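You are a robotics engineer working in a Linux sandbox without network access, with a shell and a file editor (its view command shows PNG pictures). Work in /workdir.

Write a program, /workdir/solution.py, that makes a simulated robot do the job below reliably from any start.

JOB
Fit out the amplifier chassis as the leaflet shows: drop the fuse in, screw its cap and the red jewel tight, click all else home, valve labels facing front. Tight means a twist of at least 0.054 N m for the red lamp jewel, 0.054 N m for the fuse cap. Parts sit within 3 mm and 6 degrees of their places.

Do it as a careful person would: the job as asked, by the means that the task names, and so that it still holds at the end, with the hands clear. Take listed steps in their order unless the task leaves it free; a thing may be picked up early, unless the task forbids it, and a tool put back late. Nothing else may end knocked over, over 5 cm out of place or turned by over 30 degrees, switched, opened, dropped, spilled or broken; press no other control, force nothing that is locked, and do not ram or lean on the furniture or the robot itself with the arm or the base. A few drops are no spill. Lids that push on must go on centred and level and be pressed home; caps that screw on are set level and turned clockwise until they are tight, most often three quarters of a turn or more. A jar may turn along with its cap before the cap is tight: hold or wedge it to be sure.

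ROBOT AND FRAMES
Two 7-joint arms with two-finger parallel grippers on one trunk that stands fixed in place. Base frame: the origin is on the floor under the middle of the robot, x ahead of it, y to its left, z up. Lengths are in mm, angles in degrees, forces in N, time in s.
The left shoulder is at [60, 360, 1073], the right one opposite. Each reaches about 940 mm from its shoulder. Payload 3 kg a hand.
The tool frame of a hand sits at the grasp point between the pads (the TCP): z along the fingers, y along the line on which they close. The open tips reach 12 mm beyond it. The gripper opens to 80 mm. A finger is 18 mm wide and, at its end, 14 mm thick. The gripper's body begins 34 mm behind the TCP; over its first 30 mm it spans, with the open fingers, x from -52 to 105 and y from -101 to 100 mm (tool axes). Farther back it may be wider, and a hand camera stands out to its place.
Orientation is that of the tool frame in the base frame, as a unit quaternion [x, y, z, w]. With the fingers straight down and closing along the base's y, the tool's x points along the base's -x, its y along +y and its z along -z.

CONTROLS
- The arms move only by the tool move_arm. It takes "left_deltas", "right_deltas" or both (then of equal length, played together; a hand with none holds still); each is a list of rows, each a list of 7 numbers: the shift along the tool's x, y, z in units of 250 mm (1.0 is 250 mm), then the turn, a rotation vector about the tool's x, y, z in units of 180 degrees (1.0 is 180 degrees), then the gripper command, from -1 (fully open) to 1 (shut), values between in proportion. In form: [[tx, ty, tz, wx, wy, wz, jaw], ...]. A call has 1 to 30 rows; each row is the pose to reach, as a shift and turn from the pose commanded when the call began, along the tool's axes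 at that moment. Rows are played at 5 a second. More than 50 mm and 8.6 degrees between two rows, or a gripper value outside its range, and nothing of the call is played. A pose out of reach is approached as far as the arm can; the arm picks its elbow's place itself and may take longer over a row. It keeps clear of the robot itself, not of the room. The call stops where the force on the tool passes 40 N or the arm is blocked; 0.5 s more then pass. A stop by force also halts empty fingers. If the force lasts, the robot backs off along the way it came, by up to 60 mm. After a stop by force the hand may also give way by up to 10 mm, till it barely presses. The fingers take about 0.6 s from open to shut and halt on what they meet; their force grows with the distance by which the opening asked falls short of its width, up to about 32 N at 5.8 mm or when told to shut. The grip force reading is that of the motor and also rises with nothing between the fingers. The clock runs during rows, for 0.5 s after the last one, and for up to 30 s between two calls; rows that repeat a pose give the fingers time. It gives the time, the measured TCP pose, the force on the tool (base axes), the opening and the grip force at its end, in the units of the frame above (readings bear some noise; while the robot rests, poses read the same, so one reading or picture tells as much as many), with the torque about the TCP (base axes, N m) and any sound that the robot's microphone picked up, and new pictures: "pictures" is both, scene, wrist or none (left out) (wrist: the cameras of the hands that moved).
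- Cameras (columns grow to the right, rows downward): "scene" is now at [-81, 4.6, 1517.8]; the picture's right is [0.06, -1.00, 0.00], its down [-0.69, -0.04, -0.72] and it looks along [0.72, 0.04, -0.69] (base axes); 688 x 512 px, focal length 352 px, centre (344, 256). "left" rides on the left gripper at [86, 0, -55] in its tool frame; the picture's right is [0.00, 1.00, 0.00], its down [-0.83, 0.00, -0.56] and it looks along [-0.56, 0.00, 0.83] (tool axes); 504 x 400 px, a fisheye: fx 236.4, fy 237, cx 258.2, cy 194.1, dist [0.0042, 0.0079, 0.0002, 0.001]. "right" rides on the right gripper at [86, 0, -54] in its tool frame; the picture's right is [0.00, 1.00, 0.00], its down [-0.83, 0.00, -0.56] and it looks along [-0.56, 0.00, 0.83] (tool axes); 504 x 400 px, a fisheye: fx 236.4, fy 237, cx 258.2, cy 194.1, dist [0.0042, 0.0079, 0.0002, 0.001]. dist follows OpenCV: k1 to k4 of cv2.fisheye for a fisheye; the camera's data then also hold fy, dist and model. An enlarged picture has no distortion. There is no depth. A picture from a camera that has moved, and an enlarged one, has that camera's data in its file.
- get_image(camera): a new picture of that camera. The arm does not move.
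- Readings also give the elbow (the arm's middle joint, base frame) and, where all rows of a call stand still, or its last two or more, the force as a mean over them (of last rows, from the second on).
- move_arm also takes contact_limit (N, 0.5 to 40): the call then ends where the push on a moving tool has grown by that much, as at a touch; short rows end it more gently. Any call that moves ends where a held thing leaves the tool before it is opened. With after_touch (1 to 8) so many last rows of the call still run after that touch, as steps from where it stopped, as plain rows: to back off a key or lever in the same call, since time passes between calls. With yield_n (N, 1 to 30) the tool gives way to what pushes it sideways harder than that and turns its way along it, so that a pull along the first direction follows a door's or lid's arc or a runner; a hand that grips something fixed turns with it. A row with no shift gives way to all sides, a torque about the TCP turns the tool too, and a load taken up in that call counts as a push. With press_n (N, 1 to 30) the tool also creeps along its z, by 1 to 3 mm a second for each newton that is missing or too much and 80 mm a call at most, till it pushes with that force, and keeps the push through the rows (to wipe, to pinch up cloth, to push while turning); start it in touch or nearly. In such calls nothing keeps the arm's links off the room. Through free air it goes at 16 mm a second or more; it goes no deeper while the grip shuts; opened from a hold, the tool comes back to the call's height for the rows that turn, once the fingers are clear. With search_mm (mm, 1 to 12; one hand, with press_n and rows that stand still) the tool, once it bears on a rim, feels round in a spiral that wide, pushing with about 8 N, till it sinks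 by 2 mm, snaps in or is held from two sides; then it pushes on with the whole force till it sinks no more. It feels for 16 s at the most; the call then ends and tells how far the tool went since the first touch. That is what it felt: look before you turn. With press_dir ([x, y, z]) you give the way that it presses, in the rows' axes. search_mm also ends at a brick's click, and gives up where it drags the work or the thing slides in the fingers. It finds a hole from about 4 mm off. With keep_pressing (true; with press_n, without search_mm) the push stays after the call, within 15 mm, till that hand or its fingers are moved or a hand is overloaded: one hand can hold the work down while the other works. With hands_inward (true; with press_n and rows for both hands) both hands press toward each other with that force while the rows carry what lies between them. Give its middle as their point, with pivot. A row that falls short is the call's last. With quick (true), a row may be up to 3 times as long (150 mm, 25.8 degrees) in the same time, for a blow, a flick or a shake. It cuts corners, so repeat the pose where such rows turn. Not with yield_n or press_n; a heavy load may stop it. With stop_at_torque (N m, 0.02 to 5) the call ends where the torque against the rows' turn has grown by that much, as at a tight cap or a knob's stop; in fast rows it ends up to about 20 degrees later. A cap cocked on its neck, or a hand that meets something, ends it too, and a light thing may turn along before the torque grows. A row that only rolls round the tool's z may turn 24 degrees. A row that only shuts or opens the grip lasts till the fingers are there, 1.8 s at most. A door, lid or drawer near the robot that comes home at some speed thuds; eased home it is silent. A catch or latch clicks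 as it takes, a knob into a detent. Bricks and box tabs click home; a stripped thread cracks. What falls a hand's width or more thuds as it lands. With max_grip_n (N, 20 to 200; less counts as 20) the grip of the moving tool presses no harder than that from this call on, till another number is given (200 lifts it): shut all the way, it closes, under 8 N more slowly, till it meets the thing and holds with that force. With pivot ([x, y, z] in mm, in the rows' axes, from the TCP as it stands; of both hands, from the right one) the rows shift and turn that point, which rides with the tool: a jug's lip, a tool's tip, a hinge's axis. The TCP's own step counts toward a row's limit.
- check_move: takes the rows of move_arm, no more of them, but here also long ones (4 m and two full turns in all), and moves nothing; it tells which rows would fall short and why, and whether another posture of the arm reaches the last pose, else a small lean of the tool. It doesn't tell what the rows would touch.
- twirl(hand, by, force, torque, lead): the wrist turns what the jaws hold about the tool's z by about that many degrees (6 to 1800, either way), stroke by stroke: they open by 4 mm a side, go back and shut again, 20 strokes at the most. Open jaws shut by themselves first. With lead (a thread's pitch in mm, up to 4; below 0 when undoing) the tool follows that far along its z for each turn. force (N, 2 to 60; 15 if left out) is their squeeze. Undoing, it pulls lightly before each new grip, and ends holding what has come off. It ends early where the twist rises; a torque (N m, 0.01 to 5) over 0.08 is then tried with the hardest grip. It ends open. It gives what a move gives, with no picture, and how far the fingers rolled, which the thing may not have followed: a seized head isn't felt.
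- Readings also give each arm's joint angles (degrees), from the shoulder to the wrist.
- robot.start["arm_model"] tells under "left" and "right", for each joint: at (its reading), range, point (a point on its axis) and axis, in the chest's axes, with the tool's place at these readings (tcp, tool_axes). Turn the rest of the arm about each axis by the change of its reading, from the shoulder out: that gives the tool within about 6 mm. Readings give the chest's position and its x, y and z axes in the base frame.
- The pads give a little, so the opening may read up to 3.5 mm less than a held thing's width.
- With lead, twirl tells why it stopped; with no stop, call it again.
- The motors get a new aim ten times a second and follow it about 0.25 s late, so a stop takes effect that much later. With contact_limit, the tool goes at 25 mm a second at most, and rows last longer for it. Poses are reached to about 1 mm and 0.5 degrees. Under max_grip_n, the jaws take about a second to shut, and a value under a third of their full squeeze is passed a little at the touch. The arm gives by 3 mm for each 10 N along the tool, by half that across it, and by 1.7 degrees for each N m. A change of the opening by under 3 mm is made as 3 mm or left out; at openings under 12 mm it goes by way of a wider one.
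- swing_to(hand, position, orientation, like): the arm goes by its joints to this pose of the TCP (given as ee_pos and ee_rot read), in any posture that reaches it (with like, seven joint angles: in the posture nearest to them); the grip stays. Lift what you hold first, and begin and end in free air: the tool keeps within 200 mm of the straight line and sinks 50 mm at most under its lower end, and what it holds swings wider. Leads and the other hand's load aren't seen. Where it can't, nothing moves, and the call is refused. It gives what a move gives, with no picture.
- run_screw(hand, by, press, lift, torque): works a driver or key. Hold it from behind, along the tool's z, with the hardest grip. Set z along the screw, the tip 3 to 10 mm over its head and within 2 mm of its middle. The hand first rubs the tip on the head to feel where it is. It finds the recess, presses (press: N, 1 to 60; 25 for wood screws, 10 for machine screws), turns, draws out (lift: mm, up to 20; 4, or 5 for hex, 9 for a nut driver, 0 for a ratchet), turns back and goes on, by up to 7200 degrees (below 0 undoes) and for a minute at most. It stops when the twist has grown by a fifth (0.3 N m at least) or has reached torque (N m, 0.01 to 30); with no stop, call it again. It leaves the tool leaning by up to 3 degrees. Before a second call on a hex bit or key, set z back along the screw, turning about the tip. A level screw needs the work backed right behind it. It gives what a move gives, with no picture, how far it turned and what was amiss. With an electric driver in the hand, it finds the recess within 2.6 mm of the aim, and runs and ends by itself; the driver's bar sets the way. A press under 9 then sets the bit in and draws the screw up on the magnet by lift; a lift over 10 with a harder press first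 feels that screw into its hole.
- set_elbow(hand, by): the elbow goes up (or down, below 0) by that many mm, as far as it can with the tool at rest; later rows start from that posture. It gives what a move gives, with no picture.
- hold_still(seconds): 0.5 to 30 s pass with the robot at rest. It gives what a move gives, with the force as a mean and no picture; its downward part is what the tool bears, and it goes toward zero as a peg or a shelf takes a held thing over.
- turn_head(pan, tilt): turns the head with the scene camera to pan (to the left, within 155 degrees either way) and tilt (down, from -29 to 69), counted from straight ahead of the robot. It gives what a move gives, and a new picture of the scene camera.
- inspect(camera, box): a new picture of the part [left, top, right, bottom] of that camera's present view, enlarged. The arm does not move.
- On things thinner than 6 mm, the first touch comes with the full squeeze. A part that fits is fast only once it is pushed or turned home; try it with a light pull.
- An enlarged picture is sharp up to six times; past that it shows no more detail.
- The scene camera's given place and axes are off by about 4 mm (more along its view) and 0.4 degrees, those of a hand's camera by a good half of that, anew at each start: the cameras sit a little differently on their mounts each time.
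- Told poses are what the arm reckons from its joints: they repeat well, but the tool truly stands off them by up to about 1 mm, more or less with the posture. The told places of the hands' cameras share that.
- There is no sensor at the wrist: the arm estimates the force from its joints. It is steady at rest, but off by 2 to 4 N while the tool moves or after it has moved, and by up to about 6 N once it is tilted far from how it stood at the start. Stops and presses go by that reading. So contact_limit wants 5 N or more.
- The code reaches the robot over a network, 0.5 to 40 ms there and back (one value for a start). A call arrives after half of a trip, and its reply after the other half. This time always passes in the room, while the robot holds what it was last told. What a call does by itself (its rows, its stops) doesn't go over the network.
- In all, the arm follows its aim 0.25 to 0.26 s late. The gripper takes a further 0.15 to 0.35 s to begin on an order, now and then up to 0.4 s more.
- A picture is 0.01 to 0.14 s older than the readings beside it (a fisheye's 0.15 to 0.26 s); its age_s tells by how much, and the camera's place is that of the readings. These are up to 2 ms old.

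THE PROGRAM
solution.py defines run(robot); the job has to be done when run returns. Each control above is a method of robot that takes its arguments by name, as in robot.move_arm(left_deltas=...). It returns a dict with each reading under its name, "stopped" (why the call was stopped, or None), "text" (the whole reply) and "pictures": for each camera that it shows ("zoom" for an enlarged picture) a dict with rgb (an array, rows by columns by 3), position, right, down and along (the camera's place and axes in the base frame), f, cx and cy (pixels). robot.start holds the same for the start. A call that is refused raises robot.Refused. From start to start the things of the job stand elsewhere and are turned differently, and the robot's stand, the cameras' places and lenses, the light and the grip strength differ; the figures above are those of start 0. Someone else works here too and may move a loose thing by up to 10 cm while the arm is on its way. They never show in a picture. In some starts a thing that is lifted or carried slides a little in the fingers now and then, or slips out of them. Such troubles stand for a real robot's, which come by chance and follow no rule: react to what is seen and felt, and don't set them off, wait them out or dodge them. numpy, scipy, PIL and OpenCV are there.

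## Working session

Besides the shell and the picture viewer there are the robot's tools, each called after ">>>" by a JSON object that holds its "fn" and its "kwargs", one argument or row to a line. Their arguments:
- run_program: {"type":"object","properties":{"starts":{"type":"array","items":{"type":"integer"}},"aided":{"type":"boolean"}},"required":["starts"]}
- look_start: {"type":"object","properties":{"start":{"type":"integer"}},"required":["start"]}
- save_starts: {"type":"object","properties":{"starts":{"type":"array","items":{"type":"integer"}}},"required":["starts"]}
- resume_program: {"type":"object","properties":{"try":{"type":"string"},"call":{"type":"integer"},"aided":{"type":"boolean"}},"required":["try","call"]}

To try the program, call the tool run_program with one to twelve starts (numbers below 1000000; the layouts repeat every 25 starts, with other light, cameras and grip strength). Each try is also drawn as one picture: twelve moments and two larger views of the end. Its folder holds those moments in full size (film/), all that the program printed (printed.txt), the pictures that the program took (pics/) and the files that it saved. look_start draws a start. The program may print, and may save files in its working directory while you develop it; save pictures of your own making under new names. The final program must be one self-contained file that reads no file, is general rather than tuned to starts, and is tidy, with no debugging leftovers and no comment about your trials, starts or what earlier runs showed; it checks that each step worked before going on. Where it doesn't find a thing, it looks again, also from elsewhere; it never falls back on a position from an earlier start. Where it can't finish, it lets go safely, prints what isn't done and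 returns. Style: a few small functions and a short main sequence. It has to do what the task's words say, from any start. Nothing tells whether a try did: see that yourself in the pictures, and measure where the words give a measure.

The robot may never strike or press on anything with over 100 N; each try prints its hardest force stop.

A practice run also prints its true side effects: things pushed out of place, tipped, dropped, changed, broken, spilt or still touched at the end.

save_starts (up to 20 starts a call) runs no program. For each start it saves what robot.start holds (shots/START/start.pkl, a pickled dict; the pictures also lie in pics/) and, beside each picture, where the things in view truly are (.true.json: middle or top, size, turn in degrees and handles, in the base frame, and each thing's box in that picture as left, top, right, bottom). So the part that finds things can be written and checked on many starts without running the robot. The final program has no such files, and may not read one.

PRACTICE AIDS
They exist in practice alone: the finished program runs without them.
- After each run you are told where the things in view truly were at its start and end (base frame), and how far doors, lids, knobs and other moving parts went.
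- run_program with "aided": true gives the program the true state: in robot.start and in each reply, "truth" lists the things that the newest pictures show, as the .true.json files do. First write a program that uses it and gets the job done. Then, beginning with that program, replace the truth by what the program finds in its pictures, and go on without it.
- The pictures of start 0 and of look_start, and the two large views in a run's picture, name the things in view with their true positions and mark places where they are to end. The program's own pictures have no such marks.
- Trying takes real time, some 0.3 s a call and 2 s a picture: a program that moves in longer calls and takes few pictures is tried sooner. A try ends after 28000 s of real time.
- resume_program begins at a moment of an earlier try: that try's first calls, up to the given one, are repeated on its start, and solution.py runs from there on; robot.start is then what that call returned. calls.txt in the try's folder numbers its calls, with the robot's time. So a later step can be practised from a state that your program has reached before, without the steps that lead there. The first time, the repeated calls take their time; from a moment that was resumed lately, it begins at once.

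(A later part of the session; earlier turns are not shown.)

View /workdir/dev/a.png

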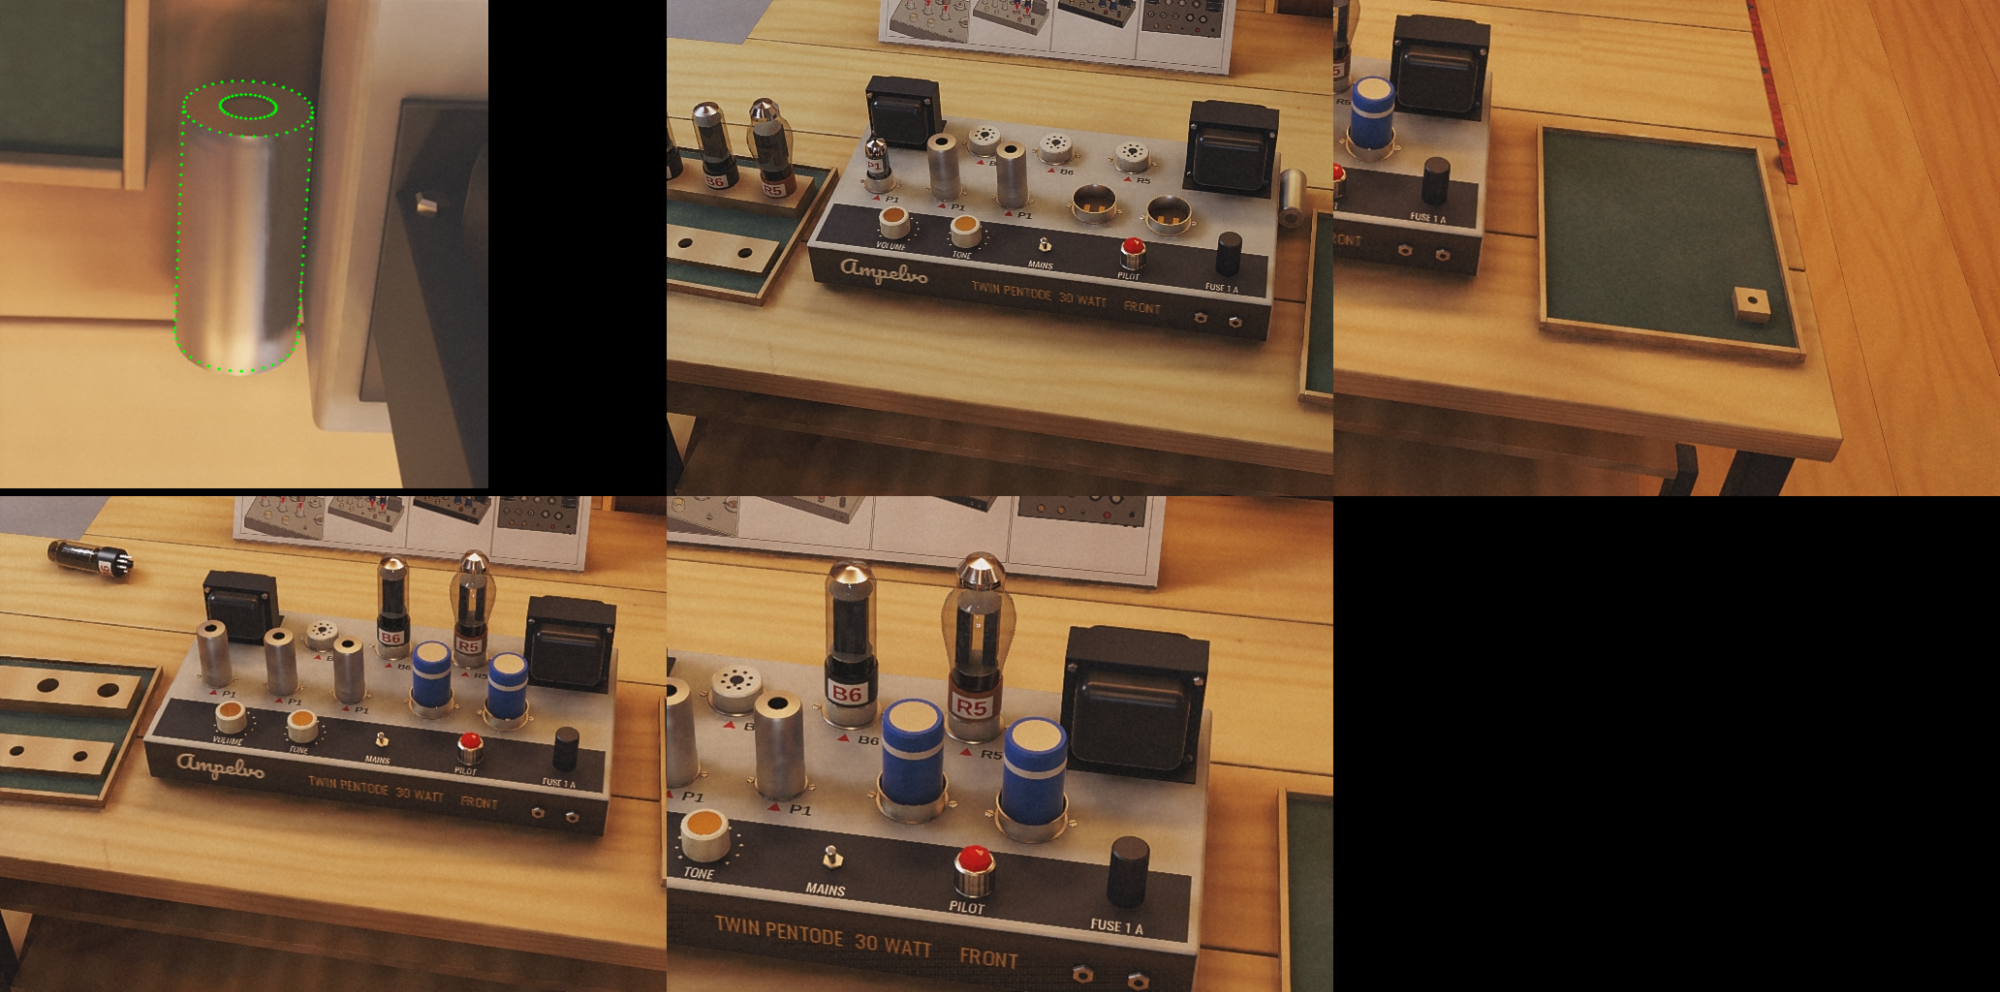

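```bash
cd /workdir && md5sum solution.py old/final_v3.py && wc -l solution.py && ls && cat dev/y1.py
```

```text
c7173a34e9e8d0d70378a425fbd5dee8  solution.py
c7173a34e9e8d0d70378a425fbd5dee8  old/final_v3.py
1287 solution.py
__pycache__
dev
notes.txt
old
pics
runs
shots
solution.py
src
start0
exec(open('/workdir/dev/x7.py').read().split('for run in')[0])
d='runs/050_start303/pics/'; V=lambda n:View(pic(d+f'{n}_zoom.png'))
b=fake_bench(); ch=find_marks(V(664),Pose([730,170,PLATE])); b.chassis=b.home=ch[0]
head=find_frame(V(659),CHASSIS,b.chassis.p,(1,1),(-4,0,4))[1]
b.tray=Pose([680,-172,TRAY_RIM],spin(-2)); b.fitted=STEPS[:10]
b.loose=[Part(CAPACITOR,Pose([756,-135,FELT])),Part(CAPACITOR,Pose([753,-215,FELT]))]
v=V(684); s,p=max(search_lying(v,SHAPES[CAN],CAN,np.array([809,-55,754.5]),(1,1)),key=score_of); can=Part(CAN,p); b.loose.append(can)
if __name__=='__main__':
    print(b.chassis.p,b.chassis.yaw,s,can.middle,heading(p.axis),b.chassis.inv().at(can.middle))
    sheet([draw(v,SHAPES[CAN],p),cv2.imread(d+'659_zoom.png'),cv2.imread('runs/050_start309/pics/758_zoom.png')]+[cv2.imread(f'runs/050_start309/pics/{n}_zoom.png') for n in (748,769)],3)
    for turn,back in ((0,4),(180,4),(90,9),(270,9)):
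        for lean in range(-48,49,12):
            hold=Pose(30*UP,LYING.inv()*attitude(turn,lean))*Pose(-back*UP); tool=p*hold; h=b.right
            pts=tool.at(gripper_points(span(CAN,hold)+14)); S=b.solids(can)
            print(turn,lean,h.reaches(tool),b.left.reaches(tool),round(h.roll(tool)),round(pts[:,2].min()),round(clearance(pts,S[S[:,5]>741]),1),end=' | ')
        print()
```

```bash
cd /workdir && cat src/f_job.py
```

```text
# ---------------------------------------------------------------- moving the chassis

def pull(bench, place, stroke):
    """Takes a post on the chassis between the fingers and draws it toward the robot."""
    hand, post = bench.left, bench.chassis.at(*place, 16)
    grasp = hand.reaching(post, -90)
    if place == TONE and grasp.axis[2] < -0.95:
        grasp += 30 * np.hypot(*grasp.axis[:2]) * UP
    else:
        grasp = hand.reaching(post, hand.bearing(post))
    hand.opening = 40
    bench.go(hand, grasp + 35 * UP)
    with suppress(Trouble):
        hand.lower(grasp)
        hand.grip(0)
        hand.move(hand.pose + [-stroke - 3, np.clip(bench.home.p[1] - bench.chassis.p[1], -6, 6), 0], 2.5, rest=2)
        note('pulled', place, stroke, hand.read('wrist_force'))
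        hand.move(hand.pose + hand.read('wrist_force') * 0.2)
    hand.grip(40)
    hand.move(hand.pose + 40 * UP)


def draw_closer(bench):
    """Walks the chassis within reach, pulling at the tone shaft and the fuse holder by turns."""
    goal = max(735, bench.home.p[0] - 190)
    for _ in range(20):
        way, yaw = bench.chassis.p[0] - goal, bench.chassis.yaw
        note('chassis', bench.chassis.p, yaw)
        if way < 8 and abs(yaw) < 3.5:
            return
        if yaw > 2:
            pull(bench, HOLDER, min((yaw + np.clip(way / 25, -1, 1.5)) * 9, 45))
        else:
            pull(bench, TONE, np.clip(way, 12, min((4.5 - yaw) * 9, 45)))
        sight_chassis(bench)


def push(bench, end, stroke):
    """Pushes one end of the chassis' front with the pad of a half open finger, whose spring takes up the jerks."""
    hand, way = bench.left, np.array([stroke + 10, 0, stroke / 4 + 3])
    for lean in range(26, 42, 2):
        touch = bench.chassis * Pose([-105, end, -19], attitude(-90, lean, 0)) * Pose([0, 31, -12])
        if hand.reaches(touch + way):
            break
    hand.opening = 62
    bench.go(hand, touch + [-10, 0, 40])
    hand.lower(touch + [-10, 0, 0])
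    hand.move(touch + [-1, 0, 0], 3, contact_limit=10)
    hand.move(touch + way, 1.5, rest=2, contact_limit=38)
    note('pushed', end, stroke, lean, hand.read('wrist_force'), hand.pose.p - touch.p)
    hand.move(hand.pose + [-18, 0, -3], 1.5, contact_limit=38)
    hand.move(hand.pose + [-10, 0, 50], 15)


def push_back(bench):
    """Walks the chassis back to where it stood, pushing at the two ends of its front by turns."""
    for _ in range(40):
        sight_chassis(bench)
        note('back', bench.chassis.p - bench.home.p, bench.chassis.yaw)
        lag, end = max(((bench.home.at(0, y, 0) - bench.chassis.at(0, y, 0))[0], y) for y in (197, -197))
        if lag < 12:
            return
        push(bench, end, min(lag, 26))
    raise Trouble('the chassis does not slide back')


def calibrate(bench, hand):
    """Finds how the camera sits on the hand from the marks, seen at three turns of the wrist."""
    above = bench.chassis.at(-40, 70, 170)
    while not hand.reaches(Pose(above + [15, 0, 0], attitude(0))):
        above += spin(hand.bearing(above)).apply([-10, 0, 0])
    sights = []
    for twist in (-70, 0, 70):
        bench.go(hand, Pose(above, attitude(hand.bearing(above) + twist)))
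        view = hand.look(bench.chassis.at(-25, 60, 0), 250)
        found = find_marks(view, bench.chassis)
        if found and np.linalg.norm(found[0].p - bench.chassis.p) < 25:
            sights.append((view, *found[1:]))
    if not sights:
        raise Trouble(f'the {hand.side} hand does not see the marks on the chassis')

    def placed(x):
        return bench.chassis * Pose([x[6], x[7], 0], spin(x[8]))

    def misfit(x):
        """x holds the camera's error, the chassis' error and the arm's error at each sight."""
        errors = [(view.pixels(placed(x).at(marks), (view.told + off) * nudge(x)) - pixels).ravel() / view.f * 1500
                  for (view, marks, pixels), off in zip(sights, x[9:].reshape(-1, 3))]
        return np.concatenate(errors + [x[:3] / 2, x[3:6] / 0.25, x[9:] / 0.2])

    best = least_squares(misfit, np.zeros(9 + 3 * len(sights))).x
    note('calibrated', hand.side, len(sights), best[:9], placed(best).p, placed(best).yaw)
    if abs(best[:3]).max() > 12 or abs(best[3:6]).max() > 1:
        raise Trouble(f'the sights of the {hand.side} hand do not agree')
    hand.fix, bench.chassis = nudge(best), placed(best)


# ---------------------------------------------------------------- choosing a grasp

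LEANS = (0, 8, 16, 24, 32, 40)
TWISTS = range(-80, 81, 16)


def grasp_pose(kind, pose, lean, twist):
    """The tool's pose on an upright part."""
    rise = kind.height - kind.depth + (lean / 12 if kind.height < 30 else 0)
    return pose * Pose(rise * UP, attitude(twist, lean))


def grasp_costs(hand, kind, pose, solids):
    """How awkward each lean and twist is for a part in this pose."""
    points = gripper_points(kind.width + 14)
    solids = solids[(np.hypot(*(solids[:, :2] - pose.p[:2]).T) > 5) | (solids[:, 2] > 50)]
    costs = np.full((len(LEANS), len(TWISTS)), np.inf)
    for i, j in np.ndindex(costs.shape):
        tool = grasp_pose(kind, pose, LEANS[i], TWISTS[j])
        turn = abs(TWISTS[j] + pose.yaw - hand.bearing(tool.p))
        if turn < 105 and hand.reaches(tool) and hand.reaches(tool + 70 * UP):
            gap = clearance(tool.at(points), solids)
            if gap > 1:
                costs[i, j] = LEANS[i] + abs(TWISTS[j]) / 10 + 2 * max(7 - gap, 0) + 30 * hand.foiled(tool)
    return costs


def plan(bench, part, start, goal):
    """The easiest way to carry a part to a pose with one hand: (cost, hand, lean, first twist, last twist)."""
    plans = []
    for hand in bench.hands:
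        first, last = (grasp_costs(hand, part.kind, pose, bench.solids(part)) for pose in (start, goal))
        costs = first[:, :, None] + last[:, None, :]
        if part.kind.valve:
            costs += np.where(np.eye(len(TWISTS)), 20 * (np.array(TWISTS) > 16), np.inf)
        i, j, k = np.unravel_index(costs.argmin(), costs.shape)
        plans.append((costs[i, j, k], hand, LEANS[i], TWISTS[j], TWISTS[k]))
    return min(plans, key=score_of)


def span(kind, hold):
    """The width of a part between the pads, for a pose of the tool in the part's frame."""
    return kind.height if abs(hold.R.apply([0, 1, 0])[2]) > 0.7 else kind.width


def room(bench, part, pose, hold):
    """The gap, up to 15 mm, round the right hand with a part in this pose. It is negative where the hand can't get."""
    hand, tool, solids = bench.right, pose * hold, bench.solids(part)
    points, floor = tool.at(gripper_points(span(part.kind, hold) + 14)), bench.floor(part.kind, pose.p) + 1
    if not hand.reaches(tool) or abs(hand.roll(tool)) > 150 or points[:, 2].min() < floor:
        return -1
    if pose is not part.pose:
        points = np.r_[points, pose.at(hull(part.kind))]
    return min(clearance(points, solids[solids[:, 5] > floor]), 15)


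def plan_raising(bench, part):
    """A hold on a lying part and a pose on the tray to bring it to: upright, or else lying handier for that."""
    kind, gap = part.kind, partial(room, bench, part)
    if not bench.tray:
        raise Trouble(f'there is no tray to stand the {kind.name} on')
    spots = bench.tray.at(grid((-70, 50, 7), (-60, 60, 7), (FELT - TRAY_RIM, 0, 1)))
    hold = raising = Pose([-3, 0, kind.height - 14], LYING.inv() * attitude(180, 22))
    if gap(part.pose, raising) > 2:
        goals = [(15, Pose(spot, spin(turn))) for spot in spots for turn in (90, 105)]
    else:
        holds = [Pose(kind.height / 2 * UP, LYING.inv() * attitude(turn, lean)) * Pose(-back * UP)
                 for lean in sorted(range(-48, 49, 3), key=abs) for turn, back in ((0, 4), (180, 4), (90, 9), (270, 9))]
        hold = max(holds, key=lambda hold: min(gap(part.pose, hold), 4))
        poses = [laid(kind, spot + kind.radius * UP, turn) for spot in spots for turn in range(-30, -181, -30)]
        goals = [(gap(pose, raising), pose * Pose(R=spin(-heading(hold.axis)))) for pose in poses]
    best, goal = max(((min(later, gap(pose, hold)), pose) for later, pose in goals), key=score_of)
    note('raising', best, gap(part.pose, hold), part.pose * hold, goal * hold)
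    if min(best, gap(part.pose, hold)) < 2:
        raise Trouble(f'there is no room to stand the {kind.name} up')
    return hold, goal


# ---------------------------------------------------------------- handling the parts

def take(bench, hand, part, hold):
    """Comes down on a part, grips it and lifts it off."""
    kind, grasp = part.kind, part.pose * hold
    hand.move(grasp + (kind.depth + 22) * UP, rest=1)
    hand.lower(grasp)
    width = hand.grip(0)
    note('grip', kind.name, hand.side, width, hand.read('wrist_force'))
    if abs(width - span(kind, hold)) > 3:
        hand.grip(span(kind, hold) + 14)
        raise Trouble(f'the fingers missed the {kind.name}')
    hand.load, hand.origin = Part(kind, hand.pose.inv() * part.pose), part.pose
    bench.loose.remove(part)
    hand.move(hand.pose + 25 * UP, 8)


def pick(bench, part, goal):
    """Picks up an upright part so that it can be brought to a pose. Gives the hand and the part's turn on the way."""
    for _ in range(2):
        believed = part.pose
        cost, hand, lean, first, last = plan(bench, part, believed, goal)
        note('plan', part.kind.name, cost, hand.side, lean, first, last)
        if cost == np.inf:
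            raise Trouble(f'the {part.kind.name} is out of reach')
        hold = grasp_pose(part.kind, Pose(), lean, first)
        hand.opening = part.kind.width + 14
        bench.go(hand, believed * hold + (part.kind.depth + 50) * UP)
        locate(bench, hand, part)
        if np.linalg.norm(part.pose.p - believed.p) < 4:
            break
    take(bench, hand, part, hold)
    return hand, Pose(R=spin(last - first))


def let_go(hand):
    kind, width, hand.load = hand.load.kind, span(hand.load.kind, hand.load.pose.inv()), None
    hand.grip(width + 14)
    hand.move(hand.pose + (kind.depth + 45) * UP, 20, rest=2)


def set_down(bench, hand, goal):
    part = Part(hand.load.kind, goal)
    bench.go(hand, goal * hand.load.pose.inv() + 35 * UP)
    if not part.lying:
        inspect_load(hand)
    tool = goal * hand.load.pose.inv()
    hand.settle(tool + 25 * UP)
    hand.move(tool + -3 * UP, 3, contact_limit=6)
    bench.loose.append(part)
    let_go(hand)
    return part


def stand_up(bench, part):
    """Sets a lying part upright on the tray, if need be by way of a handier place."""
    hand = bench.right
    for _ in range(3):
        bearing = hand.bearing(part.middle)
        twist = (heading(part.pose.axis) - bearing + 90) % 180 - 90 + bearing
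        hand.opening = 80
        bench.go(hand, hand.reaching(part.middle + spin(twist).apply([-35, 0, 130]), twist))
        locate(bench, hand, part)
        hold, goal = plan_raising(bench, part)
        hand.opening = span(part.kind, hold) + 14
        bench.go(hand, part.pose * hold + 60 * UP)
        take(bench, hand, part, hold)
        part = set_down(bench, hand, goal)
        if not part.lying:
            part.pose = Pose(goal.p)
            bench.park(hand)
            return part
    raise Trouble(f'the {part.kind.name} does not come upright')


def fetch(bench, kind, seat):
    """Picks up the nearest part for a seat, changing hands on the plate if need be."""
    parts = [part for part in bench.loose if part.kind is kind]
    if not parts:
        raise Trouble(f'no {kind.name} is to be seen')
    part = min(parts, key=lambda part: (part.lying, np.linalg.norm(part.top - seat.p)))
    if part.lying:
        part = stand_up(bench, part)
    stage = bench.seat(kind, STAGE, 0)
    ways = (part.pose, seat), (part.pose, stage), (stage, seat)
    direct, onto, onward = (plan(bench, part, *way)[0] for way in ways)
    if onto + onward + 55 < direct and not kind.valve and kind is not FUSE:
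        hand, turn = pick(bench, part, stage)
        part = set_down(bench, hand, stage * turn)
        part.pose = stage
    return pick(bench, part, seat)


def insert(bench, hand, place, turn):
    """Brings the held part into its seat, and gives the pose that it is to have there."""
    kind = hand.load.kind
    rim = kind.entry - kind.home
    stop, inside = {'drop': (8, 14), 'screw': (2, 5), 'click': (0, min(rim, 14) - 3)}[kind.fit]
    for slack in (2.5, 2.5, inside) if kind.fit == 'click' else (inside,) * 3:
        bench.go(hand, bench.seat(kind, place) * turn * hand.load.pose.inv() + (rim + 35) * UP)
        inspect_load(hand)
        seat = locate_seat(bench, hand, kind, place)
        tool = seat * turn * hand.load.pose.inv()
        hand.lower(tool + (rim + 6) * UP)
        hand.snapped = False
        hand.move(tool + stop * UP, 3, contact_limit=6)
        note('touch', kind.name, hand.pose.p - tool.p, hand.read('wrist_force'))
        if hand.pose.p[2] - tool.p[2] > inside:
            hand.press(28 if kind.fit == 'click' else 5, search_mm=4)
        if kind.fit == 'click' and not hand.snapped and hand.pose.p[2] - tool.p[2] < inside:
            hand.press(30)
        note('in', kind.name, hand.snapped, hand.pose.p - tool.p, hand.read('wrist_force'), hand.read('opening'))
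        if hand.snapped or hand.pose.p[2] - tool.p[2] < slack:
            return seat
    raise Trouble(f'the {kind.name} does not find its seat')


def face_front(hand, seat):
    """Turns a held valve in its socket till its label faces front."""
    valve = Part(hand.load.kind, seat)
    for _ in range(3):
        view = look_at(hand, valve)
        keep(view, 'front', hand, valve)
        off = read_label(view, valve.kind, seat).yaw - seat.yaw
        note('front', off, error(Part(valve.kind, seat * Pose(R=spin(off)))))
        if abs(off) < 2.5:
            return
        hand.move(seat * Pose(R=spin(-off)) * seat.inv() * hand.pose, rest=2)


def thumb(bench, hand, kind, seat):
    """Presses on the top of a part with shut fingers."""
    tip = hand.reaching(Part(kind, seat).top + 12 * UP, 0)
    hand.opening = 0
    bench.go(hand, tip + 30 * UP)
    hand.move(tip + -4 * UP, 2, contact_limit=34)
    note('THUMB', kind.name, hand.snapped, hand.pose.p - tip.p, hand.read('wrist_force'))
    hand.opening = kind.width + 14
    hand.move(tip + 45 * UP, 20, rest=2)


def screw(bench, hand, kind, seat):
    """Turns a part down its thread in short strokes, and tells whether it got tight."""
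    grasp = grasp_pose(kind, seat + 3 * UP, 0, 50)
    if not hand.reaches(grasp + 30 * UP):
        hand = bench.left
    hand.opening = kind.width + 14
    bench.go(hand, grasp + 30 * UP)
    hand.lower(grasp)
    for stroke in range(16):
        hand.settle(grasp + -min(stroke * 100 / 360, 3) * UP, 8)
        hand.reply = bench.robot.twirl(hand=hand.side, by=100, force=15, torque=0.1, lead=1)
        if tight := 'torque asked for' in hand.reply['text']:
            break
    note('twirl', stroke, hand.pose.p - grasp.p, hand.pose.yaw)
    hand.move(hand.pose + 45 * UP, 20, rest=2)
    return tight


def secure(bench, hand, kind, seat):
    """Screws or presses a part that sits in its seat till it is fast, and tells whether it is."""
    fast = hand.snapped or kind.fit == 'drop'
    for tries in range(4):
        proud = standing_proud(hand, kind, seat)
        if proud == np.inf and not fast:
            bench.fitted.pop()
            raise Trouble(f'the {kind.name} has left its seat')
        if fast and (hand.snapped or proud < 2.5) or tries == 3:
            return fast
        if kind.fit == 'screw':
            fast = screw(bench, hand, kind, seat)
        else:
            thumb(bench, hand, kind, seat)
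            fast = hand.snapped or kind.fit == 'drop'


def fit(bench, kind, place):
    if not bench.surveyed:
        survey(bench)
    hand, turn = fetch(bench, kind, bench.seat(kind, place))
    seat = insert(bench, hand, place, turn)
    if kind.valve and hand.snapped:
        face_front(hand, seat)
    bench.fitted.append((kind, place))
    let_go(hand)
    if secure(bench, hand, kind, seat):
        bench.done.append((kind, place))


def free_hands(bench):
    """Puts back what a hand still holds, and lifts the hands away from the work."""
    for hand in bench.hands:
        hand.reply = bench.robot.hold_still(seconds=1)
        if hand.load and hand.read('opening') > hand.load.kind.width - 4:
            with suppress(Trouble):
                set_down(bench, hand, hand.origin)
        hand.load = None
        if hand.pose.p[2] < PLATE + 200:
            with suppress(Trouble):
                hand.grip(max(hand.read('opening') + 10, hand.opening))
                hand.move(hand.pose + 60 * UP, 15)
    bench.park(*bench.hands)


# ---------------------------------------------------------------- the job

def prepare(bench):
    locate_chassis(bench)
    bench.home = bench.home or bench.chassis
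    draw_closer(bench)
    for hand in bench.hands:
        calibrate(bench, hand)


def attempt(bench, action, *arguments):
    """Does a step and tells whether it went through. After trouble, it frees the hands and tries again."""
    for _ in range(3):
        try:
            action(bench, *arguments)
            return True
        except (Trouble, bench.robot.Refused) as trouble:
            print(f'Trouble: {trouble}')
            note('TROUBLE', trouble, bench.left.pose.p, bench.right.pose.p)
            bench.surveyed = False
            bench.patience -= 1
            with suppress(Trouble, bench.robot.Refused):
                free_hands(bench)
    return False


def assemble(bench):
    for k, step in enumerate(STEPS):
        beneath = [earlier for earlier in STEPS[:k] if earlier[1] == step[1]]
        if bench.patience > 0 and step not in bench.fitted and all(earlier in bench.done for earlier in beneath):
            attempt(bench, fit, *step)


def run(robot):
    bench = Bench(robot)
    if attempt(bench, prepare):
        assemble(bench)
        assemble(bench)
    if bench.home and not attempt(bench, push_back):
        print('Not done: the chassis is not back in its place')
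    attempt(bench, free_hands)
    for kind, place in STEPS:
        if (kind, place) not in bench.done:
            print(f'Not done: the {kind.name} at {place}')
```

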